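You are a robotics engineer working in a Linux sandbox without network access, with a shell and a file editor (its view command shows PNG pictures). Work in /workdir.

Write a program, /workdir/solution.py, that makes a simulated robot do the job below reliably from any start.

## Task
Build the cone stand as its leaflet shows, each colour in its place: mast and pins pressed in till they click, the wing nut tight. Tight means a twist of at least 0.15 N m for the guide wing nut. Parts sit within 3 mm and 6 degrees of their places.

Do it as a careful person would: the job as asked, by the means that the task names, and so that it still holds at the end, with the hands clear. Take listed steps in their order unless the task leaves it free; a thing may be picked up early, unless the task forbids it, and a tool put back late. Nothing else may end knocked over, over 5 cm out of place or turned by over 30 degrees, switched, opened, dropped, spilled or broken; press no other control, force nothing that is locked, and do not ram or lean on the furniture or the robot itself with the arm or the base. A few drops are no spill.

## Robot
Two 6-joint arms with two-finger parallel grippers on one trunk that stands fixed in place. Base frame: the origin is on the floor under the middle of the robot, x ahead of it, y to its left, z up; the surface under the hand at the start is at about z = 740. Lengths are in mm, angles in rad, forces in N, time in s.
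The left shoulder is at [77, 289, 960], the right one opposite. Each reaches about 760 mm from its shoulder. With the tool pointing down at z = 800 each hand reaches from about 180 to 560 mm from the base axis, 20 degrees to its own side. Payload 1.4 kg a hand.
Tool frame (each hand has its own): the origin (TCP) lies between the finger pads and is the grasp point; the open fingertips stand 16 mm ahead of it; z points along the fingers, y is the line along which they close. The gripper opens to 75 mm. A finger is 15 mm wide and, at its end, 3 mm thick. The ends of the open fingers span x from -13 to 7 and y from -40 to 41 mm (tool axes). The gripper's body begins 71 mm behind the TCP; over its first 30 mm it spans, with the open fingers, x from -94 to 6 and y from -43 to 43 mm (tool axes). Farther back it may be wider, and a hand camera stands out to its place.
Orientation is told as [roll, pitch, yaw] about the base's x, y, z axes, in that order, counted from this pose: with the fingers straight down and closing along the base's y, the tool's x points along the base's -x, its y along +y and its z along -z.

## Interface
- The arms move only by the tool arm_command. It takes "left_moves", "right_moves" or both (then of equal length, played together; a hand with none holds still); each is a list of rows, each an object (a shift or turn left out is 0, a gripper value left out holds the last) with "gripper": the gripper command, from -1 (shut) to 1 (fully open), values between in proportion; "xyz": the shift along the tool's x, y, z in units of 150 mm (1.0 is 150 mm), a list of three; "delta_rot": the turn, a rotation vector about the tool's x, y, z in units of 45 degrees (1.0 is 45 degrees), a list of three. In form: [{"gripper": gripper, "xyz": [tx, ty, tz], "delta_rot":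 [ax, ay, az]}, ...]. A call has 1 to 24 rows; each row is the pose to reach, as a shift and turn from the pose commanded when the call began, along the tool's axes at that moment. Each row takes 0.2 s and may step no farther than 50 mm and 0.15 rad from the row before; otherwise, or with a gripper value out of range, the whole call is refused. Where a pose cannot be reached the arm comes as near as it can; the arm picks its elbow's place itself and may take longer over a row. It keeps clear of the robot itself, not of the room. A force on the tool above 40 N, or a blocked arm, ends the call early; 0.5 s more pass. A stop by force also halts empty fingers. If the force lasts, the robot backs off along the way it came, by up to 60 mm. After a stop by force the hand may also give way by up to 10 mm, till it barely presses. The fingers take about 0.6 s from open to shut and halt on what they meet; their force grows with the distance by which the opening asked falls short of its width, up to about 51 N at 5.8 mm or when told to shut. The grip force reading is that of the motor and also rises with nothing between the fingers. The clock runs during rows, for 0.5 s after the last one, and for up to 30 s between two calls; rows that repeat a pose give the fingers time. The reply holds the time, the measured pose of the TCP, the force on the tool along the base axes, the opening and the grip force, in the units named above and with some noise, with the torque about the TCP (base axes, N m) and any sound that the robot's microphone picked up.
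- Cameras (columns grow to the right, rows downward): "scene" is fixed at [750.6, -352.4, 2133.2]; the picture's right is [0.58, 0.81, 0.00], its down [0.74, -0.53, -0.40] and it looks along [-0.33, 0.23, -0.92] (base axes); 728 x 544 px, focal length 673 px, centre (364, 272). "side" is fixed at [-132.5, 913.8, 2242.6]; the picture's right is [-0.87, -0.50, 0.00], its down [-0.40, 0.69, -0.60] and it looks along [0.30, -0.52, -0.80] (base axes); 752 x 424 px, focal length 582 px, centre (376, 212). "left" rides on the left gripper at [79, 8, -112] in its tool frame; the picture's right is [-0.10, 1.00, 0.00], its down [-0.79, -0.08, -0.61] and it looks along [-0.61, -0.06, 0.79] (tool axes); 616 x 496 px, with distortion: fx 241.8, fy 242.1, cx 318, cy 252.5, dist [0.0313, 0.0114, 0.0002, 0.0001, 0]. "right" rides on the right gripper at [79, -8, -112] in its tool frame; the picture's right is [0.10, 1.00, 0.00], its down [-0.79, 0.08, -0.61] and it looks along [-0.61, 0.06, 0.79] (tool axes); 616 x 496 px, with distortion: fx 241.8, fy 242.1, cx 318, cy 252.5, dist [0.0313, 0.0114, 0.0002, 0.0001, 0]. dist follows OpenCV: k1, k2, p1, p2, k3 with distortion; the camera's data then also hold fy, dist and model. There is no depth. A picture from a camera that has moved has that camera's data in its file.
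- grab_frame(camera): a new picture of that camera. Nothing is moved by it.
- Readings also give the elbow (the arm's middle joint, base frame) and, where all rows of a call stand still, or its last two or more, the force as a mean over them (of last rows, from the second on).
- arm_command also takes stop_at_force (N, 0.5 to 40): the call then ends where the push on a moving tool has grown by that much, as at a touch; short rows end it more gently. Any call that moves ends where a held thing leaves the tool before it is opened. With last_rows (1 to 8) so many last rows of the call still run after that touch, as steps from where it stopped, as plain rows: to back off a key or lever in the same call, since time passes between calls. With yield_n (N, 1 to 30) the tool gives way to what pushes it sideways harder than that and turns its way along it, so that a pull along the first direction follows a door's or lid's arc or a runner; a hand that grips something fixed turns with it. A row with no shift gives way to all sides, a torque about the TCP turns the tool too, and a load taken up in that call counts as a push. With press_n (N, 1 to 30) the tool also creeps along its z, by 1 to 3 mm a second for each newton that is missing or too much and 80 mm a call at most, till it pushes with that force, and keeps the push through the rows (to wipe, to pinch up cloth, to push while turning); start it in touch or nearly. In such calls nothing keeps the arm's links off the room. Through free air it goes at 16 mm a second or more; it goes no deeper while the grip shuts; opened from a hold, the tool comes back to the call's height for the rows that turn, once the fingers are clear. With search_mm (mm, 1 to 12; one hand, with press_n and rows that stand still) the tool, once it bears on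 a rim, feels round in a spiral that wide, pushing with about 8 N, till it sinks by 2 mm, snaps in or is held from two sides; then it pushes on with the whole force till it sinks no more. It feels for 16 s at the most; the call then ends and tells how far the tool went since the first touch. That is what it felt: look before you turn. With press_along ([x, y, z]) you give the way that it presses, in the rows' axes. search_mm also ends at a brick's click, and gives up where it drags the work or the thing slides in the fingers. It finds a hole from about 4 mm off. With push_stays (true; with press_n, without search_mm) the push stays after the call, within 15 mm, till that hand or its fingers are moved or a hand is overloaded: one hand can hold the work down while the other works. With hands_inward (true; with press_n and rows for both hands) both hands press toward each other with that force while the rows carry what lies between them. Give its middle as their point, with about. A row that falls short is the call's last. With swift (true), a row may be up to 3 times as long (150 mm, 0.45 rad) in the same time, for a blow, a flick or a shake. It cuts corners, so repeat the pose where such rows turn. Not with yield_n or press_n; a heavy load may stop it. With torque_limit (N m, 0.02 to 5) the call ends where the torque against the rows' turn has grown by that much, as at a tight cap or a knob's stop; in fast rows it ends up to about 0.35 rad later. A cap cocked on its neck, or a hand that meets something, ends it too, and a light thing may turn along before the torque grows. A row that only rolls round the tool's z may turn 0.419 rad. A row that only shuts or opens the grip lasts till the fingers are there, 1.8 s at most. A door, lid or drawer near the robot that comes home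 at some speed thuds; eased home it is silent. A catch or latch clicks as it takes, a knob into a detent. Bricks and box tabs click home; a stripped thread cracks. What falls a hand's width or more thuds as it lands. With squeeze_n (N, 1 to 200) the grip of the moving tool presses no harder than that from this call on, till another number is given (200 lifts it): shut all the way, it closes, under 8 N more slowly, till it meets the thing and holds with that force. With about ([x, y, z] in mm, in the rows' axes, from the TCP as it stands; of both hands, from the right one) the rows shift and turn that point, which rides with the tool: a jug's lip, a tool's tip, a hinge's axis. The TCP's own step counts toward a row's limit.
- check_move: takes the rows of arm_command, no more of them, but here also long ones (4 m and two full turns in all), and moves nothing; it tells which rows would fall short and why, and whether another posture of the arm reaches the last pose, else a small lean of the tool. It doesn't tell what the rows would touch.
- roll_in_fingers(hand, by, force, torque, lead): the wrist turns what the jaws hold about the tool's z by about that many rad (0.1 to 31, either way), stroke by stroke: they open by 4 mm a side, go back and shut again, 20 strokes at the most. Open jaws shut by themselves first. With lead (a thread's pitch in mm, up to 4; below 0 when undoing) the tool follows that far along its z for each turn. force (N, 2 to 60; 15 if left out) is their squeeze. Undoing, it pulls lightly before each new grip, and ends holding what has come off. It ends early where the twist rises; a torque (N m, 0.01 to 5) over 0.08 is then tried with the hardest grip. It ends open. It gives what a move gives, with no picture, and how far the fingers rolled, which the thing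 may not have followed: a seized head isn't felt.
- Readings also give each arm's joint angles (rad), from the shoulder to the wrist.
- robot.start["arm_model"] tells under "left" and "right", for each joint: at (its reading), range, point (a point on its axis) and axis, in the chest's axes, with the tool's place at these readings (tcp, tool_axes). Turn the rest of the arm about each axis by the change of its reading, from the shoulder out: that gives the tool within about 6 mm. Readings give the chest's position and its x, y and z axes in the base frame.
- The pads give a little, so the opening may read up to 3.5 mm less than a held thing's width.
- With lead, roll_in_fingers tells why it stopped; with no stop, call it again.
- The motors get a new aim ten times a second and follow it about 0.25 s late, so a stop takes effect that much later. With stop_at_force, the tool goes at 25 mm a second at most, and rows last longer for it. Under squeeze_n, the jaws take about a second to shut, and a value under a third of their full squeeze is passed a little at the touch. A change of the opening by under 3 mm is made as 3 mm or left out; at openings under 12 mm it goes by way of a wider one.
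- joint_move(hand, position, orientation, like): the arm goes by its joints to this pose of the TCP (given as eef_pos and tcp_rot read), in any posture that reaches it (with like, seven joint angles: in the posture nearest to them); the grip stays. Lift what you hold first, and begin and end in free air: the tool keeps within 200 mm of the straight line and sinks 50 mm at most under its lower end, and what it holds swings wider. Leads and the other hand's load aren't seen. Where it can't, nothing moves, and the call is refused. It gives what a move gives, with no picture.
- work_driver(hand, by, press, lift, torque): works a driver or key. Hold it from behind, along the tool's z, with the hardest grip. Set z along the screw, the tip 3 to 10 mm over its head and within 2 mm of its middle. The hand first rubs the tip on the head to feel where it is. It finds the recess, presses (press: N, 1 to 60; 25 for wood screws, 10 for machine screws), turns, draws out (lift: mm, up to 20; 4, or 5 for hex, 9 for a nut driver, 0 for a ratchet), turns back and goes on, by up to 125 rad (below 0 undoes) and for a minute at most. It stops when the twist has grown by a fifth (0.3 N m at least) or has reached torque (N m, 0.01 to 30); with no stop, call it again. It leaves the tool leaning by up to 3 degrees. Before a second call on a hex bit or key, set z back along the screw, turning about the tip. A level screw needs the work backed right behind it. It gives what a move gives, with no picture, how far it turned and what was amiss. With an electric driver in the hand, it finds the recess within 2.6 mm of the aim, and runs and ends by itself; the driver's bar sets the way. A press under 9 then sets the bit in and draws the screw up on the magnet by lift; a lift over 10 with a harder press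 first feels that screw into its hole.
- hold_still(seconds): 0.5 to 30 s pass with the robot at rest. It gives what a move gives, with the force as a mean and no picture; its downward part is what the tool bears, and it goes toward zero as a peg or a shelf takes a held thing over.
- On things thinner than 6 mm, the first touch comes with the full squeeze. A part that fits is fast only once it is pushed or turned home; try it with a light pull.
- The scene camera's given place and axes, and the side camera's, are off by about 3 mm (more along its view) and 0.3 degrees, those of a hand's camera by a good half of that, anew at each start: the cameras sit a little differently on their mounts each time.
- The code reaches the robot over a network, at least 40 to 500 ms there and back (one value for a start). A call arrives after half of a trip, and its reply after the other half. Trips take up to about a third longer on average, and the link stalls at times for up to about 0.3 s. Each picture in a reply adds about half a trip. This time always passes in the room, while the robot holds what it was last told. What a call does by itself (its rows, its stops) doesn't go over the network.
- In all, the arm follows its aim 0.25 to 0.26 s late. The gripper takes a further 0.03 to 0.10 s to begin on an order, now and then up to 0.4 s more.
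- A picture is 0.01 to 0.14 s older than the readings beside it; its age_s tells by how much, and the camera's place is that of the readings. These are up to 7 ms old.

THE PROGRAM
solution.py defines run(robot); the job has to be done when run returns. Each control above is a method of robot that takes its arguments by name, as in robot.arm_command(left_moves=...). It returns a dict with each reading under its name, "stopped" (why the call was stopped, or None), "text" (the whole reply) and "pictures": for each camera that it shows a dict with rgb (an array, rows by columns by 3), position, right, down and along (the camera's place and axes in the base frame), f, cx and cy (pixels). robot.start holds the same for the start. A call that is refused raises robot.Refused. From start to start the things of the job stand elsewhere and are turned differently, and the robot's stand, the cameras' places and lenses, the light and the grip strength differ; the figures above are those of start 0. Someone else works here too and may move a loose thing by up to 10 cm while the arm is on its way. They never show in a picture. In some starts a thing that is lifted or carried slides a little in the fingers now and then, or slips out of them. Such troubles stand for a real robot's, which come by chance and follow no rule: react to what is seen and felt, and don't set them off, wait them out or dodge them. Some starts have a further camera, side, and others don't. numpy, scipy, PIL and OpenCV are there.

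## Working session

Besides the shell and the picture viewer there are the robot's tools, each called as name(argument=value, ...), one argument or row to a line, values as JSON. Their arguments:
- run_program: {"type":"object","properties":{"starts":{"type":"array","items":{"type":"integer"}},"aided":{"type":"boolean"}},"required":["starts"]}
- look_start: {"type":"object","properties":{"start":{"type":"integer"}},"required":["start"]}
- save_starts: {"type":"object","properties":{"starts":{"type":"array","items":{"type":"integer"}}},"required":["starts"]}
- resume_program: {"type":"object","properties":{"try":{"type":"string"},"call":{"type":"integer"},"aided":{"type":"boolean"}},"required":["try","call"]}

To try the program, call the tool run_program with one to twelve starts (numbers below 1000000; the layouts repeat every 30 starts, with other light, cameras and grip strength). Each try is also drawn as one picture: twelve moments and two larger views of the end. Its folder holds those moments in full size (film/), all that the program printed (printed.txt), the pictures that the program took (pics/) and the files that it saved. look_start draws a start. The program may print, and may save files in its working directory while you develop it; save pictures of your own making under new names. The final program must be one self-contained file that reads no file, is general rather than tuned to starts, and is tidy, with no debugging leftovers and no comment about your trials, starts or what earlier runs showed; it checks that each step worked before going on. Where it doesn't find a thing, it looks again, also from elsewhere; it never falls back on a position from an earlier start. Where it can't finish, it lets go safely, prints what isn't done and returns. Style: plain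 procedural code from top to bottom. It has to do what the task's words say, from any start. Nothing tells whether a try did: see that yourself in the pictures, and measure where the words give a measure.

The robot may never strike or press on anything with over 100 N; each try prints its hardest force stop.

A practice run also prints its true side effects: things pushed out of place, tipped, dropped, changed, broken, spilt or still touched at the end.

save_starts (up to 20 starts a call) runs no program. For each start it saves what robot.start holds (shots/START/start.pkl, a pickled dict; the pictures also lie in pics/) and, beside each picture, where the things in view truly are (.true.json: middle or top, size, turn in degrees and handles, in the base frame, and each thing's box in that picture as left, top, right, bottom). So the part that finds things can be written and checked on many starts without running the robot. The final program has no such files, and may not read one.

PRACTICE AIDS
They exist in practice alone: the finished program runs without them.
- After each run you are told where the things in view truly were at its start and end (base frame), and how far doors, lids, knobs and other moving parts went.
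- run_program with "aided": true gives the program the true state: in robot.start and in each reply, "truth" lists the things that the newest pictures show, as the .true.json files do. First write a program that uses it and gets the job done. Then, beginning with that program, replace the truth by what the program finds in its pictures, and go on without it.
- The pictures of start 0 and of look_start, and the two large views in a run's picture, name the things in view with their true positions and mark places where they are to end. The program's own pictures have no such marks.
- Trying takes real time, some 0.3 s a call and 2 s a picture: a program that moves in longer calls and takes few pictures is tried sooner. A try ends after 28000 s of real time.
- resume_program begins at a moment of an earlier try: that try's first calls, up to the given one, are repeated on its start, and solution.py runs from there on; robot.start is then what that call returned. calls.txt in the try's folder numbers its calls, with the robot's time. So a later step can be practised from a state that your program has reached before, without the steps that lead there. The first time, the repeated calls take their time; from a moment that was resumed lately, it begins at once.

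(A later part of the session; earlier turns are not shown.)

```bash
cd /workdir; cat src/a_*.py src/b_*.py
```

```text
"""Builds the cone stand: mast, collar, pins, dishes, pads, holders, cones, guide, washer and wing nut.

Every part has a small model of its edges. Pictures are fitted to these models in one filter, which also learns
how far each arm truly lies from its readings. Lengths are in mm, angles in rad, poses are 4 x 4 matrices.
"""
import re

import cv2
import numpy as np
from scipy.sparse.csgraph import dijkstra
from scipy.spatial import cKDTree
from scipy.spatial.transform import Rotation

X, Y, Z = 0, 1, 2
DEG = np.pi / 180
TABLE = 740.0
SIDE = {'left': 1.0, 'right': -1.0}
SHOULDER = {'left': (60.0, 300.0, 960.0), 'right': (60.0, -300.0, 960.0)}
OTHER = {'left': 'right', 'right': 'left'}
JOINT_LOW = np.array([-2.583, -1.535, 0.035, -1.535, 0.035, -2.059])
JOINT_HIGH = np.array([3.019, 2.059, 3.054, 1.535, 3.106, 2.059])


class Record:
    """A bundle of named values."""

    def __init__(self, **fields):
        self.__dict__.update(fields)


class Trouble(Exception):
    """A step did not work out."""


world = Record()


# ---------------------------------------------------------------- poses and arm kinematics

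def unit(v):
    return v / np.maximum(np.linalg.norm(v, axis=-1, keepdims=True), 1e-9)


def shift(x=0.0, y=0.0, z=0.0):
    x, y, z = np.broadcast_arrays(x, y, z)
    T = np.zeros(x.shape + (4, 4)) + np.eye(4)
    T[..., X, 3], T[..., Y, 3], T[..., Z, 3] = x, y, z
    return T


def turn(axis, angle):
    i, j = (axis + 1) % 3, (axis + 2) % 3
    T = np.zeros(np.shape(angle) + (4, 4)) + np.eye(4)
    T[..., i, i] = T[..., j, j] = np.cos(angle)
    T[..., j, i] = np.sin(angle)
    T[..., i, j] = -np.sin(angle)
    return T


def inverse(T):
    out = np.zeros(T.shape)
    out[..., :3, :3] = np.swapaxes(T[..., :3, :3], -1, -2)
    out[..., :3, 3] = -(out[..., :3, :3] @ T[..., :3, 3:])[..., 0]
    out[..., 3, 3] = 1
    return out


def apply(T, points):
    """Points (n x 3) moved by one pose or by each of many."""
    return points @ np.swapaxes(T[..., :3, :3], -1, -2) + T[..., None, :3, 3]


def step_pose(step):
    """The pose for a shift and a rotation vector."""
    T = shift(step[..., 0], step[..., 1], step[..., 2])
    T[..., :3, :3] = Rotation.from_rotvec(step[..., 3:]).as_matrix()
    return T


def pose_step(T):
    return np.concatenate([T[..., :3, 3], Rotation.from_matrix(T[..., :3, :3]).as_rotvec()], -1)


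def blend(A, B, shares):
    """Poses on the straight way from A to B."""
    return A @ step_pose(np.multiply.outer(shares, pose_step(inverse(A) @ B)))


def carry_over(T):
    """Turns a small step of a frame into the step of a frame that sits at T in it."""
    R = T[:3, :3].T
    return np.block([[R, R @ np.cross(T[:3, 3], np.eye(3))], [np.zeros((3, 3)), R]])


def tool_pose(place, yaw=0.0, pitch=0.0):
    """Fingers down, pitched forward and then turned about the vertical."""
    return shift(*place) @ turn(Z, yaw) @ turn(Y, np.pi - pitch)


def links(hand, q, shoulder=np.eye(4)):
    """The frames of the six links and of the tool."""
    s = SIDE[hand]
    frames = [shoulder @ turn(Z, -s * q[..., 0])]
    for offset, axis, angle in (((20, 0, 0), Y, q[..., 1]), ((0, 0, 264), Y, q[..., 2]), ((-60, 0, 245), Y, q[..., 3]),
                                ((0, 0, 74), X, -s * q[..., 4]), ((0, 0, 0), Y, q[..., 5]),
                                ((44, -s * 166.3, 0), X, s * np.pi / 2)):
        T = turn(axis, angle)
        T[..., :3, 3] = offset
        frames.append(frames[-1] @ T)
    return frames


def solve_joints(hand, T):
    """Joint angles for tool poses given in the shoulder's frame, NaN where the arm is too short."""
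    s = SIDE[hand]
    wrist = T[..., :3, 3] - 166.3 * T[..., :3, Z] - 44 * T[..., :3, X]
    yaw = np.arctan2(wrist[..., Y], wrist[..., X])
    R = turn(Z, -yaw) @ T
    bend = np.arccos(np.clip(-s * R[..., Y, Z], -1, 1))
    pitch = np.arctan2(R[..., X, Z], R[..., Z, Z])
    R = turn(X, s * bend) @ turn(Y, -pitch) @ R
    out = np.hypot(wrist[..., X], wrist[..., Y]) - 20 - 74 * np.sin(pitch)
    up = wrist[..., Z] - 74 * np.cos(pitch)
    forearm = np.hypot(60, 245)
    cosine = (out ** 2 + up ** 2 - 264 ** 2 - forearm ** 2) / (2 * 264 * forearm)
    fold = np.arccos(np.where(abs(cosine) <= 1, cosine, np.nan))
    shoulder = np.arctan2(out, up) - np.arctan2(forearm * np.sin(fold), 264 + forearm * cosine)
    elbow = fold + np.arctan2(60, 245)
    tilt = (pitch - shoulder - elbow + np.pi) % (2 * np.pi) - np.pi
    return np.stack([-s * yaw, shoulder, elbow, tilt, bend, np.arctan2(-R[..., Z, X], R[..., X, X])], -1)


def joint_room(q):
    """How far the joints stay from their limits and the arm from being stretched out."""
    room = np.minimum(np.minimum(q - JOINT_LOW, JOINT_HIGH - q).min(-1), 0.4 * (q[..., 2] - 0.35))
    return np.nan_to_num(room, nan=-1.0)


def joint_axes(hand, frames):
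    axes = ((0, 0, -SIDE[hand]), (0, 1, 0), (0, 1, 0), (0, 1, 0), (-SIDE[hand], 0, 0), (0, 1, 0))
    return np.stack([T[..., :3, :3] @ axis for T, axis in zip(frames, axes)], -2)


def jacobian(hand, q):
    """The tool's shift and turn, in the shoulder's axes, per radian of each joint."""
    frames = links(hand, q)
    axes = joint_axes(hand, frames)
    levers = np.stack([frames[6][..., :3, 3] - T[..., :3, 3] for T in frames[:6]], -2)
    return np.swapaxes(np.concatenate([np.cross(axes, levers), axes], -1), -1, -2)


def weight_torques(hand, q):
    """The torque of the arm's own weight on each joint, in N m."""
    frames = links(hand, q)
    axes = joint_axes(hand, frames)
    torques = np.zeros(q.shape)
    for link, mass, centre in ((1, 1.4, (0, 0, 132)), (2, 1.0, (-55, 0, 120)), (3, 0.45, (0, 0, 60)), (4, 0.4, (0, 0, 0)),
                               (6, 0.65, (-42, 0, -85))):
        place = frames[link][..., :3, :3] @ centre + frames[link][..., :3, 3]
        for j in range(1, min(link + 1, 6)):
            lever = place - frames[j][..., :3, 3]
            torques[..., j] += 9.8e-3 * mass * (axes[..., j, Y] * lever[..., X] - axes[..., j, X] * lever[..., Y])
    return torques


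# ---------------------------------------------------------------- shapes
# An edge sample is (point, step along the edge, normal of one face, normal of the other face).
# A solid is convex: rows of (outward normal, offset), with its corner points beside it.

def line(a, b, normal, other_normal):
    count = int(np.clip(np.linalg.norm(b - a) / 1.5, 3, 50))
    points = a + np.outer((np.arange(count) + 0.5) / count, b - a)
    return np.hstack([points, np.tile(np.r_[(b - a) / count, normal, other_normal], (count, 1))])


def round_about(count):
    angles = np.arange(count) * 2 * np.pi / count
    return np.c_[np.cos(angles), np.sin(angles), 0 * angles]


def circle(radius, z, facing, outward, slope=0.0):
    out = round_about(int(np.clip(4 * radius, 16, 72)))
    along = np.cross((0, 0, 1), out) * 2 * np.pi * radius / len(out)
    return np.hstack([radius * out + (0, 0, z), along, 0 * out + (0, 0, facing), unit(outward * out + (0, 0, slope))])


def piece(edges=(), solids=(), cones=(), paint=()):
    """Paint is a list of (colour, points on the surface with their normals)."""
    return Record(edges=list(edges), solids=list(solids), cones=list(cones), paint=list(paint))


def prism(outline, y0, y1, colour, hidden=()):
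    """An anticlockwise convex outline in (x, z), drawn out along y. Sides listed as hidden have no edges."""
    corners = np.insert(np.array(outline, float), 1, 0, axis=1)
    following = np.roll(corners, -1, 0)
    normals = unit(np.cross((0, 1, 0), following - corners))
    near, far, across = np.array([0, y0, 0.0]), np.array([0, y1, 0.0]), np.array([0, 1.0, 0])
    edges, spots = [], []
    for i, (a, b) in enumerate(zip(corners, following)):
        if i in hidden:
            continue
        edges += [line(a + near, b + near, normals[i], -across), line(a + far, b + far, normals[i], across)]
        if (i - 1) % len(corners) not in hidden:
            edges.append(line(a + near, a + far, normals[i], normals[i - 1]))
        for u in shares(np.linalg.norm(b - a)):
            spots += [np.r_[a + u * (b - a) + near + v * (far - near), normals[i]] for v in shares(y1 - y0)]
        for u in shares(np.linalg.norm(b - a)):
            inner = 0.6 * (a + u * (b - a)) + 0.4 * corners.mean(0)
            spots += [np.r_[inner + near, -across], np.r_[inner + far, across]]
    planes = np.vstack([np.c_[normals, np.sum(normals * corners, 1)], [0, 1, 0, y1], [0, -1, 0, -y0]])
    return piece(edges, [(planes, np.vstack([corners + near, corners + far]))], paint=[(colour, np.array(spots))])


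def shares(length):
    count = int(np.clip(np.sqrt(length / 3), 1, 8))
    return (np.arange(count) + 0.5) / count


def box(x, y, z, colour, hidden=()):
    """Its sides count 0 to 3: bottom, +x, top, -x."""
    return prism([(x[0], z[0]), (x[1], z[0]), (x[1], z[1]), (x[0], z[1])], y[0], y[1], colour, hidden)


def cone(z0, r0, z1, r1, colour, bore=0.0, rims=(-1, 1)):
    slope = (r0 - r1) / (z1 - z0)
    out = round_about(12)
    normals = unit(out + (0, 0, slope))
    planes = np.vstack([np.c_[normals, np.sum(normals * (0.98 * r0 * out + (0, 0, z0)), 1)], [0, 0, 1, z1], [0, 0, -1, -z0]])
    ends = [(z, r, facing) for z, r, facing in ((z0, r0, -1), (z1, r1, 1)) if facing in rims]
    spots = [np.c_[(r0 + u * (r1 - r0)) * out + (0, 0, z0 + u * (z1 - z0)), normals] for u in shares(z1 - z0)]
    spots += [np.c_[(bore + u * (r - bore)) * out + (0, 0, z), 0 * out + (0, 0, facing)]
              for z, r, facing in ends if r - bore > 2 for u in shares(r - bore)]
    return piece([circle(r, z, facing, 1, slope) for z, r, facing in ends],
                 [(planes, np.vstack([r0 * out + (0, 0, z0), r1 * out + (0, 0, z1)]))], [(z0, r0, z1, r1)],
                 [(colour, np.vstack(spots))])


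def round_hole(radius, z, facing=1):
    return piece([circle(radius, z, facing, 0, facing)])


def square_hole(half, z, facing=1):
    corners = np.array([(half, half, z), (-half, half, z), (-half, -half, z), (half, -half, z)])
    return piece([line(corners[i - 1], corners[i], (0, 0, facing), (0, 0, facing)) for i in range(4)])


def moved(T, part):
    R = T[:3, :3].T
    edges = [np.hstack([apply(T, e[:, :3]), e[:, 3:6] @ R, e[:, 6:9] @ R, e[:, 9:] @ R]) for e in part.edges]
    solids = [(np.c_[p[:, :3] @ R, p[:, 3] + p[:, :3] @ R @ T[:3, 3]], apply(T, c)) for p, c in part.solids]
    return piece(edges, solids, paint=[(colour, np.c_[apply(T, s[:, :3]), s[:, 3:] @ R]) for colour, s in part.paint])


def bulk(part):
    """The part only as something that is in the way."""
    return piece(solids=part.solids)


UPRIGHT, UPSIDE_DOWN, LYING, TIPPED = np.eye(4), turn(X, np.pi), turn(X, np.pi / 2), turn(X, 115 * DEG)


def model(*parts, rests=(UPRIGHT,), layings=None, repeats=1, deck=None):
    """Rests are the ways it can lie, layings those in which it is put down, each with those into which it may tip.
    It looks the same so many times in a turn (0: always). Things may lie on its deck."""
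    solids = [solid for part in parts for solid in part.solids]
    corners = np.vstack([c for _, c in solids])
    paint = {}
    for colour, spots in (entry for part in parts for entry in part.paint):
        buried = np.any([(spots[:, :3] @ p[:, :3].T - p[:, 3] + spots[:, 3:] @ p[:, :3].T * 0.3).max(1) < 0 for p, _ in solids], 0)
        paint[colour] = np.vstack([paint.get(colour, np.zeros((0, 6))), spots[~buried]])
    edges = np.vstack([np.zeros((0, 12))] + [e for part in parts for e in part.edges])
    cones = np.array([c for part in parts for c in part.cones]).reshape(-1, 4)
    skin = [corners, edges[::3, :3]]
    skin += [(r0 + u * (r1 - r0)) * round_about(8) + (0, 0, z0 + u * (z1 - z0))
             for z0, r0, z1, r1 in cones for u in np.arange(8, z1 - z0, 8) / (z1 - z0)]
    skin = np.vstack(skin)
    skin = skin[np.sort(np.unique(np.round(skin / 5), axis=0, return_index=True)[1])]
    middle = (corners.min(0) + corners.max(0)) / 2
    return Record(edges=edges, cones=cones, paint=paint, solids=solids, skin=skin, middle=middle,
                  planes=np.vstack([p for p, _ in solids]), firsts=np.cumsum([0] + [len(p) for p, _ in solids[:-1]]),
                  radius=np.linalg.norm(corners - middle, axis=1).max(), rests=rests, repeats=repeats, deck=deck,
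                  layings=layings or [rests[:1]])


PIN_PLACES = (95.0, 0.0, -95.0)
CONE_COLOURS = ('gold', 'blue', 'white')
SOCKET = (75.0, 0.0, 45.0)
MAST_LENGTH = 215.0
TENON_TOP = MAST_LENGTH + 11.7
STUD_TOP = TENON_TOP + 9.5
PIN_TOP = 86.0
WING = [(5.5, 1.8), (17.4, 8.2), (17.3, 17.0), (14.0, 18.4), (10.0, 16.5), (5.5, 4.0)]
FINGER_BACK = [(6, 3.3, 15.5), (6, 7.3, -11), (6, 21.0, -45)]
FINGER_EDGE = [(-3, 0.3, 15.5), (-22, 1.0, -4), (-45, 2.0, -28)]


def spool(colour):
    return model(cone(10, 31.3, 107, 21.6, colour, bore=16), cone(107, 15, 115, 14.7, 'cream', bore=13, rims=(1,)),
                 round_hole(12.3, 115), bulk(cone(0, 27, 10, 27, 'cream')), rests=(UPRIGHT, turn(X, 95.7 * DEG)), repeats=0)


def bands(colour, heights):
    """Spots of paint round the mast, which tell where it ends."""
    return piece(paint=[(colour, np.vstack([np.c_[5 * round_about(4) + (0, 0, z), round_about(4)] for z in heights]))])


def mast_parts(*shafts):
    """Each shaft is a stretch of the wooden part, with its hidden sides."""
    return (*[box((-4.95, 4.95), (-4.95, 4.95), z, 'cream', hidden) for z, hidden in shafts],
            box((-3.4, 3.4), (-3.4, 3.4), (MAST_LENGTH, TENON_TOP), 'steel', hidden=(0,)),
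            cone(TENON_TOP, 2.4, STUD_TOP, 2.4, 'steel', rims=(1,)), bands('cream', (2, 5, MAST_LENGTH - 5, MAST_LENGTH - 2)),
            bands('not cream', (-5, -2, MAST_LENGTH + 2, MAST_LENGTH + 5)))


def felt_pad(squashed=1.0):
    """In the fingers the pad is oval."""
    ring = [cone(0, 27.7, 6, 27.7, 'red', bore=9.85), round_hole(9.85, 6), round_hole(9.85, 0, -1)]
    return model(*[moved(np.diag([1, squashed, 1, 1]), part) if squashed < 1 else part for part in ring], repeats=0)


def halo(half_x, half_y, z):
    """Spots round a metal part that are not of it, so that the edge of something larger is not taken for it."""
    ring = round_about(16) * (half_x, half_y, 0) + (0, 0, z)
    return piece(paint=[('not steel', np.vstack([np.c_[ring, 0 * ring + (0, 0, facing)] for facing in (1, -1)]))])


def finger():
    edges = [line(np.array(a, float), np.array(b, float), (1, 0, 0), (0, 0, -1))
             for track in (FINGER_BACK, FINGER_EDGE, [FINGER_BACK[0], FINGER_EDGE[0]]) for a, b in zip(track, track[1:])]
    return model(piece(edges), bulk(box((0, 1), (2, 3), (0, 1), 'black')))


def table():
    """Counted from its near left corner."""
    corner, up = np.zeros(3), (0, 0, 1)
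    spots = [(u, -9, 0, *up) for u in np.arange(20, 800, 40)] + [(9, -u, 0, *up) for u in np.arange(20, 800, 40)]
    return model(piece([line(corner, np.array(end), up, up) for end in ((830.0, 0, 0), (0, -830.0, 0))], paint=[('table', np.array(spots))]),
                 bulk(box((0, 830), (-1300, 0), (-30, 0), 'table')))


MODELS = {
    'table': table(),
    'leaflet': model(prism([(0, 0), (3, -2), (161, 256), (158, 258)], -205, 205, 'paper'),
                     bulk(prism([(0, 0), (190, 0), (150, 240)], -205, 205, 'paper'))),
    'board': model(box((-150, 150), (-105, 105), (0, 8), 'wood'), box((120, 150), (-100, 100), (8, 22), 'wood', hidden=(0,)),
                   *[bulk(moved(shift(-30, y), cone(8, 8, 23, 8, 'wood'))) for y in (-72, 0, 72)],
                   bulk(moved(shift(-110), cone(8, 4, 22, 3, 'wood'))), deck=(150, 105, 8)),
    'rack': model(*[box((-57, 57), (y - 5, y + 5), (0, 12), 'wood') for y in (-75, 0, 75)],
                  *[box((37, 49), y, (0, 12), 'wood') for y in ((-70, -5), (5, 70))], deck=(57, 80, 12)),
    'base': model(box((-40, 40), (-145, 145), (0, 20), 'base'), box((40, 100), (-40, 40), (0, 10), 'base', hidden=(3,)),
                  box((63, 87), (-12, 12), (10, 45), 'base'), moved(shift(75), square_hole(5.2, 45)),
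                  *[moved(shift(0, y), round_hole(3.1, 20)) for y in PIN_PLACES], deck=(40, 145, 20)),
    'mast': model(*mast_parts(((0, MAST_LENGTH), ())), rests=(LYING,), repeats=4),
    'mast ends': model(*mast_parts(((0, 18), (2,)), ((MAST_LENGTH - 8, MAST_LENGTH), (0,)))),
    'collar': model(box((-13, 13), (-13, 13), (0, 14), 'black'), square_hole(5.5, 14), square_hole(5.5, 0, -1),
                    rests=(UPRIGHT, LYING), layings=[[UPRIGHT], [LYING]], repeats=4),
    'pin': model(cone(0, 9, 8, 9, 'steel', bore=3), cone(8, 2.9, PIN_TOP - 1, 2.9, 'steel', rims=(1,)),
                 bulk(cone(-12, 2.9, 0, 2.9, 'steel')), rests=(turn(X, 94 * DEG),), repeats=0),
    'dish': model(round_hole(43, 9), cone(4, 8.7, 16, 8.7, 'cream', bore=3.2, rims=(1,)), round_hole(3.2, 16),
                  piece(paint=cone(0, 36, 4, 36, 'cream', bore=9).paint), bulk(cone(0, 36, 4, 39, 'cream')),
                  *[bulk(moved(turn(Z, a), box((37, 42), (-17, 17), (4, 9), 'cream'))) for a in np.arange(8) * np.pi / 4],
                  rests=(UPRIGHT, turn(X, 170 * DEG)), repeats=0),
    'pad': felt_pad(), 'held pad': felt_pad(0.945),
    'holder': model(cone(0, 22.5, 45.5, 17.5, 'green', bore=3.4, rims=(-1,)), cone(45.5, 17.5, 50, 14.1, 'green', bore=3.4, rims=(1,)),
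                    round_hole(3.4, 50), round_hole(3.4, 0, -1),
                    rests=(UPRIGHT, turn(X, 97 * DEG), UPSIDE_DOWN), repeats=0),
    'gold': spool('gold'), 'blue': spool('blue'), 'white': spool('white'),
    'guide': model(box((-82, -68), (-108, 108), (0, 8), 'cream'), box((-68, -10), (-6, 6), (0, 8), 'cream', hidden=(1, 3)),
                   box((-10, 10), (-10, 10), (0, 12), 'cream'), square_hole(3.65, 12), square_hole(3.65, 0, -1),
                   *[moved(shift(-75, y), round_hole(4.7, 8)) for y in PIN_PLACES]),
    'washer': model(cone(0, 9, 2, 9, 'brass', bore=3, rims=(1,)), round_hole(3, 2), repeats=0),
    'nut': model(cone(0, 7.1, 8.2, 7.1, 'chrome', bore=3.1), round_hole(3.1, 0, -1), round_hole(3.1, 8.2),
                 *[moved(turn(Z, a), prism(WING, -2.25, 2.25, 'chrome', hidden=(5,))) for a in (0, np.pi)],
                 halo(23, 15, 0), moved(shift(z=10) @ LYING, halo(24, 17, 0)), repeats=2,
                 layings=[[UPRIGHT], [LYING, TIPPED]],
                 rests=(LYING, UPRIGHT, TIPPED, UPSIDE_DOWN, *LYING @ turn(Z, np.array([-16, -8, 8, 16]) * DEG))),
    'finger': finger(),
    'trunk': model(bulk(box((-80, 160), (-427, 427), (795, 856), 'black')), bulk(box((-90, -5), (-42, 42), (850, 1900), 'black'))),
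    'neighbours': model(bulk(box((20, 900), (12, 400), (0, 295), 'paper'))),
}


# ---------------------------------------------------------------- the arms as balls (x, y, z, radius)

def row_of_balls(a, b, radius, count):
    return np.c_[np.linspace(a, b, count), np.full(count, radius)]


def finger_balls():
    rows = []
    for z, radius in ((14.3, 1.7), (10, 2), (5, 2.4), (-1, 2.8), (-8, 3.3), (-16, 4.3), (-26, 6), (-38, 8), (-52, 10)):
        far = np.interp(z, (-48, -40, -28, 16), (-90, -60, -45, -3)) + radius
        y = np.interp(z, (-48, -11, 16), (22.5, 7.4, 3.4)) - radius
        rows.append(row_of_balls((6 - radius, y, z), (far, y, z), radius, int(np.ceil((6 - far) / (2.4 * radius)))))
    return np.vstack(rows)


FINGER_BALLS = finger_balls()
HAND_BALLS = np.vstack([row_of_balls((-82, y, -75), (-6, y, -75), 14, 5) for y in (-30, -10, 10, 30)]
                       + [row_of_balls((-44, 0, -105), (-44, 0, -185), 34, 4), [(-84, 0, -98, 22)],
                          row_of_balls((-5, -4, -122), (62, -7, -122), 8, 7), row_of_balls((82, -18, -122), (82, 2, -122), 17, 3)])
COLUMN = np.outer((-90, -45, 0), (0, 0, 1.0))
LINK_BALLS = {1: row_of_balls((0, 0, 60), (0, 0, 264), 44, 5),
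              2: np.vstack([[(-30, 0, 10, 52)], row_of_balls((-60, 0, 50), (-60, 0, 200), 44, 4), [(-60, 0, 245, 52)]]),
              3: np.array([(-35, 0, 35, 42), (-55, 0, 74, 38), (-82, 0, 74, 38)], float)}


def hand_balls(hand, opening):
    """The fingers, then the rest of the hand, in the tool's frame."""
    one = FINGER_BALLS + (0, opening / 2, 0, 0)
    return np.vstack([one, one * (1, -1, 1, 1), HAND_BALLS * (1, -SIDE[hand], 1, 1)])


def arm_balls(frames):
    """Centres and radii of the balls that stand for the links."""
    return (np.concatenate([apply(frames[link], balls[:, :3]) for link, balls in LINK_BALLS.items()], -2),
            np.concatenate([balls[:, 3] for balls in LINK_BALLS.values()]))
```

```bash
cd /workdir; cat src/e_*.py
```

```text
# ---------------------------------------------------------------- finding everything

FAN = np.arange(-12, 13, 3) * DEG
ENOUGH = {'table': -1, 'leaflet': -1, 'rack': 0.25, 'nut': 0.35, 'dish': 0.6, 'white': 0.55, 'base': 0.65}
LOOSE = ('holder',) * 3 + ('dish',) * 3 + CONE_COLOURS + ('collar',)


def middle_of(thing):
    return apply(pose(thing), thing.model.middle[None])[0]


def level_axes(thing):
    """The base's axes at the thing's middle, counted in the thing's frame."""
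    return inverse(pose(thing)) @ shift(*middle_of(thing))


def find(thing, pictures, centre, radius, **options):
    """Searches for the thing and, if it is seen well enough, takes its pose into the filter."""
    thing.local = None
    guesses = search(thing, pictures, np.array(centre, float), radius, **options)
    guesses = [guess for guess in guesses if guess[0] > max(ENOUGH.get(thing.kind, 0.5), guesses[0][0] - 0.1)]

    def quality(guess):
        put_seen(thing, *guess[1:], pictures[-1].camera)
        return fit(pictures[-1:], [thing], trial=True).get(thing, (0.5, 0))[0]

    rated = [(guess, quality(guess)) for guess in guesses]
    rated = [(guess[0] + 0.5 * fits, guess) for guess, fits in rated if fits > 0.4 or thing.model.deck]
    thing.local, thing.misses = None, 0
    if rated:
        put_seen(thing, *max(rated, key=lambda entry: entry[0])[1][1:], pictures[-1].camera)
        fit(pictures[-1:], [thing])
    return bool(rated)


def find_missing(pictures):
    """Searches the pictures for everything whose place is not known."""
    middle = pose(world.base)[:3, 3]
    for thing in world.things:
        if thing.local is None and thing.kind in ('board', 'rack'):
            find(thing, pictures, middle + ((-60, -290, 0) if thing.kind == 'board' else (-160, 0, 0)), 100, yaws=FAN)
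            if thing.local is not None and thing.kind == 'board':
                stock_board(thing)
        elif thing.local is None and thing.kind in LOOSE + ('mast', 'guide'):
            find(thing, pictures, middle + (60, -20, 0), (330, 480), rests=thing.model.rests[:1])


def put_on_perch(thing):
    """Takes the thing to be on the peg, or in the seat, where it was left."""
    put(thing, thing.perch.local, doubt((1.2, 1.2, 0.5), 0.7), thing.perch.parent)
    attach(thing, None)


def stock_board(board):
    """Pins, pads and washer have their places on the board."""
    for kind, x, spread, z in (('pin', 135, 68, 22), ('pad', -30, 72, 17), ('washer', -110, 0, 17)):
        for y in {-spread, 0, spread}:
            thing = add_thing(kind)
            thing.perch = Record(parent=board, local=shift(x, y, z))
            put_on_perch(thing)


def first_look():
    """Finds what a picture from above shows."""
    world.base = add_thing('base')
    for _ in range(4):
        pictures = photograph('scene')
        if find(world.base, pictures, (500, 0), (170, 230), yaws=FAN):
            break
    else:
        raise Trouble('the base is not to be seen')
    middle = pose(world.base)[:3, 3]
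    table = add_thing('table')
    find(table, pictures, middle + (165, -215, 0), 48, yaws=[0.0])
    add_thing('neighbours', np.eye(4), parent=table)
    find(add_thing('leaflet'), pictures, middle + (250, 0, 0), (70, 90), yaws=FAN)
    for kind in ('board', 'rack', 'mast', 'guide', 'nut') + LOOSE:
        add_thing(kind)
    find_missing(pictures)


def relocate(fixture):
    """Moves the base, board or rack, with what stands on it, to where a picture from above shows it clearly better."""
    scene, now = photograph('scene'), pose(fixture)
    guesses = search(fixture, scene, middle_of(fixture), 110, yaws=np.arctan2(now[Y, X], now[X, X]) + 2 * FAN)
    fixture.misses = 0
    log('RELOCATE', fixture.kind, guesses[0][0], match(scene, fixture.model, now[None]))
    if guesses[0][0] > match(scene, fixture.model, now[None])[0] + 0.1:
        put_seen(fixture, *guesses[0][1:], scene[0].camera)
        fit(scene, [fixture])
        for thing in known():
            if thing.perch and thing.perch.parent is fixture:
                put_on_perch(thing)


def review(pictures):
    """Fits the pictures, and counts how often in a row a thing has not shown where it should. Returns what was seen."""
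    verdicts = fit(pictures)
    for thing, (quality, amount) in verdicts.items():
        if amount < 15 or thing.kind == 'finger' or thing.parent is not None:
            continue
        thing.misses = (thing.misses + (quality < 0.4)) * (quality < 0.55)
        if quality < 0.55:
            loosen(thing, doubt((1, 1, 0), (0, 0, 50 / thing.model.radius)), level_axes(thing))
        if thing.model.deck and thing.misses > 1:
            relocate(thing)
    return {thing for thing, (quality, amount) in verdicts.items() if quality > 0.45 and amount > 8}


def look_from_near(point, distance, unlike=(), steep=1.0):
    """Like look_at, with the nearer hand or else with the other one."""
    for hand in sorted(SIDE, key=lambda hand: -SIDE[hand] * point[Y]):
        make_way(world.arms[hand])
        picture = look_at(world.arms[hand], point, distance, unlike, steep)
        if picture:
            return picture
    return None


def look_closely(thing, unlike=()):
    """Fits the thing's pose to a close picture from aslant. Returns that picture if the thing shows well in it."""
    picture = look_from_near(middle_of(thing), max(135, 2 * thing.model.radius), unlike, steep=0.8)
    if not picture:
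        return None
    fit([picture], [other for other in known() if other is not thing])
    home_in(thing, [picture], doubt(1.2, min(8, 200 / thing.model.radius)), shift(*thing.model.middle))
    quality, amount = fit([picture], [thing]).get(thing, (0, 0))
    return picture if quality > (0.6 if thing.kind == 'nut' else 0.5) and amount > 35 else None


def examine(thing, point, radius):
    """Searches for a small thing from close above. A second picture, from the side, confirms it and tells how it leans."""
    thing.local = None
    above = look_from_near(point, max(150, 2 * thing.model.radius + 15, 2.2 * radius))
    if above:
        review([above])
    if above and find(thing, [above], point, radius, seeds=10):
        loosen(thing, doubt(0.5, min(5, 120 / thing.model.radius)), shift(*thing.model.middle))
        if look_closely(thing, [above.direction]):
            return True
    thing.local = None
    return False


def hunt(thing, everywhere):
    """Finds a lost thing: on its perch, at the likeliest spots in a picture from above, or else by going over the table."""
    log('HUNT', thing.kind)
    if thing.local is not None:
        thing.last_seen = middle_of(thing)
    thing.misses = 0
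    if thing.perch:
        put_on_perch(thing)
        picture = look_closely(thing)
        if picture and look_closely(thing, [picture.direction]):
            return True
    thing.local = None
    for arm in world.arms.values():
        fold(arm, PARKED[0])
    scene = photograph('scene')
    review(scene)
    middle = pose(world.base)[:3, 3]
    centre, radius = (middle + (0, -260, 0), (330, 260)) if thing.last_seen is None else (thing.last_seen, 160)
    area = (middle + (60, -20, 0), (330, 480)) if everywhere and thing.kind != 'nut' else (centre, radius)
    spots = []
    for _, T, _ in search(thing, scene, *area, rests=thing.model.rests[:2], seeds=25):
        spot = apply(T, thing.model.middle[None])[0]
        if len(spots) < 3 and all(np.linalg.norm(spot - other) > 60 for other in spots):
            spots.append(spot)
    sweep = np.array([(x, y, TABLE) for x in range(240, 700, 150) for y in range(-525, 530, 150)])
    sweep = sweep[on_table(sweep)]
    sweep = sweep[np.argsort(np.linalg.norm(sweep - centre, axis=1))][:None if everywhere else 1]
    found = any(examine(thing, *where) for where in [(spot, 35) for spot in spots] + [(spot, 90) for spot in sweep])
    thing.perch = None if found else thing.perch
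    return found


def match_ends(mast, pictures):
    """The mast's sides tell neither where it ends nor which way it points, so its ends are matched. Returns the change."""
    changes = np.vstack([way @ shift(z=np.arange(-70, 71)) for way in (UPRIGHT, shift(z=MAST_LENGTH) @ UPSIDE_DOWN)])
    for picture in pictures:
        mark_taken(picture, ())
    scores = match(pictures, MODELS['mast ends'], pose(mast) @ changes)
    log('ENDS', *['%.2f@%d' % (s.max(), s.argmax() - 70) for s in scores.reshape(2, -1)])
    attach(mast, None, changes[scores.argmax()])
    loosen(mast, doubt((0, 0, 1), 0))
    return changes[scores.argmax()]


def check_mast(mast):
    """Looks at both ends of the mast from close by, till they are where they are thought to be."""
    for _ in range(3):
        pictures = []
        for end in apply(pose(mast), np.outer((-8, MAST_LENGTH + 8), (0, 0, 1))):
            picture = look_from_near(end, 160)
            if picture:
                review([picture])
                pictures.append(picture)
        if not pictures or abs(match_ends(mast, pictures)[Z, 3]) < 5:
            return


def take_stock(kind):
    """Finds again whatever is no longer where it was. Returns the parts of this kind that are at hand."""
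    review(photograph('scene'))
    for thing in world.things:
        if thing.misses > 1 and not thing.built and not thing.caught:
            hunt(thing, everywhere=False)
    parts = [thing for thing in world.things if thing.kind == kind and not thing.built]
    if all(part.local is None for part in parts) and not any(hunt(part, everywhere=True) for part in parts[:1]):
        raise Trouble(f'no {kind} is to be seen')
    if kind == 'mast' and not parts[0].perch:
        check_mast(parts[0])
    return [part for part in parts if part.caught] or [part for part in parts if part.local is not None]


def survey():
    """Folds the arms away, finds the things from above and lets each hand's camera learn its arm's errors."""
    for arm in world.arms.values():
        start = true_joints(arm, arm.q)
        folded = np.r_[start[0], PARKED[1:]]
        play(arm, np.vstack([between(arm, start, folded, 36, 0.11), between(arm, folded, PARKED, 36, 0.11)]))
    first_look()
    middle = pose(world.base)[:3, 3]
    for hand, arm in world.arms.items():
        make_way(arm)
        directions = []
        for offset, distance in (((-20, 130, 0), 360), ((60, 240, 0), 280), ((-120, 100, 0), 260)):
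            picture = look_at(arm, middle + np.array(offset) * (1, SIDE[hand], 1), distance, directions)
            if picture:
                directions.append(picture.direction)
                review([picture])
                find_missing([picture])
    for thing in world.things:
        if thing.local is None and thing.kind in LOOSE + ('mast', 'guide'):
            thing.misses = 2
```

```bash
cd /workdir; cat src/f_*.py
```

```text
# ---------------------------------------------------------------- ways to hold the parts

def grips(points, pitches, ahead, width, spare, yaws=(0,), best=20, cost=0.0):
    """Grips on points of the part that lie so far ahead of the TCP. Rows of (tool pose, ahead, width, opening, cost)."""
    return [(tool_pose(point, yaw * DEG, pitch * DEG) @ shift(-0.1 * ahead, 0, -ahead), ahead, width, width + 2 * spare,
             cost + abs(pitch - best) / 100 + 0.03 * i)
            for i, point in enumerate(points) for yaw in yaws for pitch in pitches]


def spins(count):
    return turn(Z, np.arange(count) * 2 * np.pi / count)


def handling(holds, alike, squeeze, lift, entry, leeway=2.0, picks=None, press=0.0, slack=0.8, short=0.0, enough=5.0, pinch=0.0):
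    """Alike are the turns that leave the part the same, picks those by which a grip may be turned to pick it up.
    Lift frees the part from its peg, entry is how far it slides into its place, and press the force that it may need there.
    The hand can bring it to so far short of its place; from enough over that it finds its way by itself.
    A soft part is held with the fingers open by pinch."""
    poses, aheads, widths, openings, costs = map(np.array, zip(*holds))
    return Record(poses=poses, aheads=aheads, widths=widths, openings=openings, costs=costs, alike=alike, squeeze=squeeze, lift=lift,
                  entry=entry, leeway=leeway, picks=alike if picks is None else picks, press=press, slack=slack, short=short, enough=enough, pinch=pinch)


STEEP = range(-30, 66, 5)
FLIPPED = shift(z=14) @ UPSIDE_DOWN
SPOOL = handling(grips([(0, 0, 92)], range(-30, 96, 5), 2, 47, 12), spins(24), 20, 15, 70, slack=1.5, enough=21)
HANDLING = {
    'mast': handling(grips([(0, 0, z) for z in (85, 100, 115, 135, 150)], range(45, 96, 5), 7, 10, 9, best=60), spins(4), 200, 45, 35,
                     picks=np.vstack([spins(4) @ turn(Z, roll * DEG) for roll in (0, -8, 8, -16, 16)]), press=30),
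    'collar': handling(grips([(0, 0, 9)], range(0, 101, 5), 10, 26, 8, best=45), spins(4), 12, 15, 45,
                       picks=np.vstack([way @ spins(4) @ turn(Z, off * DEG) for way in (UPRIGHT, FLIPPED) for off in (0, -14, 14)])),
    'pin': handling(grips([(0, 0, 42), (0, 0, 60)], range(-30, 91, 5), 3, 5.8, 10), spins(24), 200, 25, 12, press=30),
    'dish': handling(grips([(0, 0, 12.5)], STEEP, 11, 17.4, 9), spins(24), 30, 15, 78, enough=23),
    'pad': handling(grips([(0, 0, 3)], STEEP, 8, 55, 6), spins(24), 30, 15, 68, leeway=1.2, slack=1.5, short=7, enough=2, pinch=50.5),
    'holder': handling(grips([(0, 0, 38)], range(-30, 121, 5), 5, 36.6, 10), spins(24), 25, 15, 62, enough=18),
    'gold': SPOOL, 'blue': SPOOL, 'white': SPOOL,
    'guide': handling(grips([(0, 0, 8)], STEEP, 9, 20, 8, yaws=(0, 180))
                      + grips([(-32, 0, 5), (-48, 0, 5)], STEEP, 10, 12, 8, yaws=(0, 180), cost=0.6), spins(1), 200, 25, 22, enough=6.5),
    'washer': handling([grip for pitch in STEEP for grip in grips([(0, 0, 2 + abs(pitch) / 35)], [pitch], 11, 18, 7)],
                       spins(24), 15, 15, 9, leeway=1.0, enough=6.5),
    'nut': handling([grip for spare, cost in ((6, 0), (3.5, 0.5))
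                     for grip in grips([(0, 0, 12)], range(-90, 161, 10), 9, 34.7, spare, (90,), 30, cost)], spins(2), 30, 15, 8),
}
REACH_IN = 40.0
LET_GO = 8.0


def make_seat(kind, parent, local):
    """A place for a part, with the turns that will do there and the moves for which the hand needs room."""
    how = HANDLING[kind]
    return Record(kind=kind, parent=parent, local=local, turn=UPRIGHT, turns=dict.fromkeys(SIDE, how.alike),
                  moves=shift(z=np.array([how.entry / 2, how.entry + 13])))


def seat_pose(seat):
    return pose(seat.parent) @ seat.local


def floor_lift(thing, T, tools, openings):
    """How far the tool must be raised for the fingertips to stay on the floor on which the thing lies at T."""
    underside = apply(T, thing.model.skin)[:, Z].min()
    lying = underside < floor_under(apply(T, thing.model.middle[None]), *known('rack'))[0] + 3
    tips = apply(tools, np.array([(-3, 0, 16), (6, 0, 16)]))[..., Z].min(-1) - abs(tools[..., Z, Y]) * (openings / 2 + 3.4)
    return lying * np.clip(underside + 0.8 - tips, 0, 10)


def holds_at(arm, thing, T, turns, moves, poses, openings, caution, press=0.0):
    """For each of these grips, the cost of holding the thing at T, turned in the best of these ways, and of moving it on."""
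    if not len(turns):
        return Record(costs=np.full(len(poses), np.inf), turns=poses)
    kept = thing.local, thing.parent
    thing.local, thing.parent = T, None
    openings = np.tile(openings, len(turns))
    tools = (T @ turns[:, None] @ poses).reshape(-1, 4, 4)
    tools = shift(z=floor_lift(thing, T, tools, openings)) @ tools
    way = np.stack([tools @ shift(z=-back) for back in (0, REACH_IN / 2, REACH_IN)]
                   + [shift(*T[:3, 3]) @ move @ shift(*-T[:3, 3]) @ tools for move in moves])
    room, slopes = reach_room(arm, way).min(0), abs(tools[:, Z, Y])
    gaps = np.where((room > 0.01 + 0.03 * caution) & (slopes < 0.55), 40.0, -10.0)
    for i, tried in enumerate(way):
        for opening in np.unique(openings):
            left = (gaps > 2 * caution - 2) & (openings == opening)
            if left.any():
                gaps[left] = np.minimum(gaps[left], hand_gaps(arm, tried[left], opening, (thing,) * (i > 2), False, 4 + 4 * caution))
    thing.local, thing.parent = kept
    joints = joints_at(arm, tools)
    bends = press / 1000 * np.linalg.norm(jacobian(arm.hand, joints)[:, Z] / STIFFNESS, axis=1)
    costs = (0.04 / (abs(room) + 0.03) + 1.5 / (np.maximum(gaps, 0) + 2) + 0.2 * abs(joints[:, 5]) + 2 * slopes
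             + 6 * np.maximum(bends - 0.42, 0))
    costs = np.where(gaps > 2 * caution - 2, costs + world.variety * world.random.random(len(costs)), np.inf).reshape(len(turns), -1)
    return Record(costs=costs.min(0), turns=turns[costs.argmin(0)])


def lift_for(thing):
    return HANDLING[thing.kind].lift + thing.caught * HANDLING[thing.kind].entry


def pick_holds(thing, T, caution):
    how = HANDLING[thing.kind]
    return {hand: holds_at(arm, thing, T, how.picks, [shift(z=lift_for(thing))], how.poses, how.openings, caution)
            for hand, arm in world.arms.items()}


def seat_holds(thing, seat, caution):
    how = HANDLING[thing.kind]
    return {hand: holds_at(arm, thing, seat_pose(seat), seat.turns[hand], seat.moves, how.poses, how.widths + LET_GO, caution, how.press)
            for hand, arm in world.arms.items()}


def present_hold(arm, T, turns, moves, caution):
    """The cost of bringing the load to T as it truly sits in the fingers, and the turn that suits best, or None."""
    holds = holds_at(arm, arm.load, T, turns, moves, inverse(arm.load.local)[None], [arm.width + LET_GO], caution)
    return Record(cost=holds.costs[0], turn=holds.turns[0]) if np.isfinite(holds.costs[0]) else None


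def best_hold(thing, here, there, how=None):
    """The cheapest hand and grip that will do at both places, or None."""
    how = how or HANDLING[thing.kind]
    choices = [(here[hand].costs + there[hand].costs + how.costs, hand) for hand in SIDE]
    costs, hand = min(choices, key=lambda choice: choice[0].min())
    i = costs.argmin()
    if np.isfinite(costs[i]):
        return Record(cost=costs[i], thing=thing, arm=world.arms[hand], how=how, grip=i, pick=here[hand].turns[i])
    return None


def free_spots(thing):
    """Spots on the table where the thing could be put down, those with the most room for a hand first."""
    reach = min(thing.model.radius, 45)
    x, y = np.meshgrid(np.arange(230, 620, 15), np.arange(-480, 481, 15))
    spots = np.c_[x.ravel(), y.ravel(), np.full(x.size, TABLE + 6)]
    around = spots + (1.5 * reach + 10) * round_about(8)[:, None]
    floors = floor_under(around)
    spots[:, Z] = floors[0] + 6
    spots = spots[on_table(around).all(0) & (np.ptp(floors, axis=0) == 0) & (floors[0] < TABLE + 10)]
    others = [other for other in known() if other.kind != 'table' and other is not thing]
    skins = np.vstack([apply(pose(other), other.model.skin) for other in others])
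    low, high = (cKDTree(skins[skins[:, Z] > TABLE + z]).query(spots + (0, 0, 1.5 * z))[0] for z in (10, 60))
    handy = 2 * np.minimum(low - reach, 45) + 0.5 * np.minimum(high, 200) - 0.2 * abs(np.hypot(spots[:, X] - 60, abs(spots[:, Y]) - 300) - 320)
    chosen = []
    for spot in spots[np.argsort(-handy)]:
        if len(chosen) < 12 and all(np.linalg.norm(spot - other) > 70 for other in chosen):
            chosen.append(spot)
    return chosen


def resting_poses(thing, spot):
    """The ways to lay the thing on that spot. Each comes with the poses in which it may come to rest."""
    shape = thing.model
    for rests in shape.layings:
        for yaw in np.arange(0, 360 // (shape.repeats or 360) if rests[0] is UPRIGHT else 360, 30) * DEG:
            poses = [laid_down(thing, shift(*spot) @ turn(Z, yaw) @ rest @ shift(*-shape.middle)) for rest in rests]
            skin = apply(poses[0], shape.skin)
            if ball_gaps(None, skin[None], 0.0, (thing, *known('table', 'board')), other=False)[0] > 12 and on_table(skin).all():
                yield poses


def plan_stop(thing, first_leg, seat, caution):
    """A place on the table from which the thing can be taken to its seat, in one leg or else in two.
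    first_leg tells the hold by which it gets to a place. Returns that hold and the place, or None."""
    there = seat_holds(thing, seat, caution)
    if not any(np.isfinite(holds.costs).any() for holds in there.values()):
        return None
    stops, plans = [], []
    for count, spot in enumerate(free_spots(thing)):
        for poses in resting_poses(thing, spot):
            holds = [pick_holds(thing, T, caution) for T in poses]
            first, lasts = first_leg(poses[0], holds[0]), [best_hold(thing, here, there) for here in holds]
            last = sum(last.cost if last else 20 for last in lasts) / len(lasts)
            stops.append(Record(pose=poses[0], holds=holds[0], first=first, last=last))
            if first and lasts[0]:
                plans.append((first.cost + last, first, poses[0]))
        if plans and count >= 2 and min(plan[0] for plan in plans) < 10:
            break
    if not plans:
        plans = [(stop.first.cost + onward.last, stop.first, stop.pose) for stop in stops if stop.first
                 for onward in stops if onward.last < 20 and best_hold(thing, stop.holds, onward.holds)]
    return min(plans, key=lambda plan: plan[0])[1:] if plans else None


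def plan_pick(things, seat):
    """The hold that takes one of the things to the seat or, if none does that, to a place from which one does.
    Less room is put up with only where there is no other way. With no way at all, the things there are looked for anew."""
    for caution in (1, 0.5, 0):
        there = seat_holds(things[0], seat, caution)
        heres = [pick_holds(thing, pose(thing), caution) for thing in things]
        direct = [hold for hold in (best_hold(thing, here, there) for thing, here in zip(things, heres)) if hold]
        if direct:
            return min(direct, key=lambda hold: hold.cost)
        cheapest = [min(holds.costs.min() for holds in here.values()) for here in heres]
        thing, here = things[np.argmin(cheapest)], heres[np.argmin(cheapest)]
        if caution < 1 and np.isfinite(min(cheapest)):
            plan = plan_stop(thing, lambda T, holds: best_hold(thing, here, holds), seat, caution)
            if plan:
                return plan[0]
    for other in known(*LOOSE, seat.kind):
        if not other.built and min(np.linalg.norm(middle_of(other) - middle_of(thing)) for thing in things) < 100:
            other.misses = 2
    raise Trouble(f'no way to take the {seat.kind} to its place')
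```

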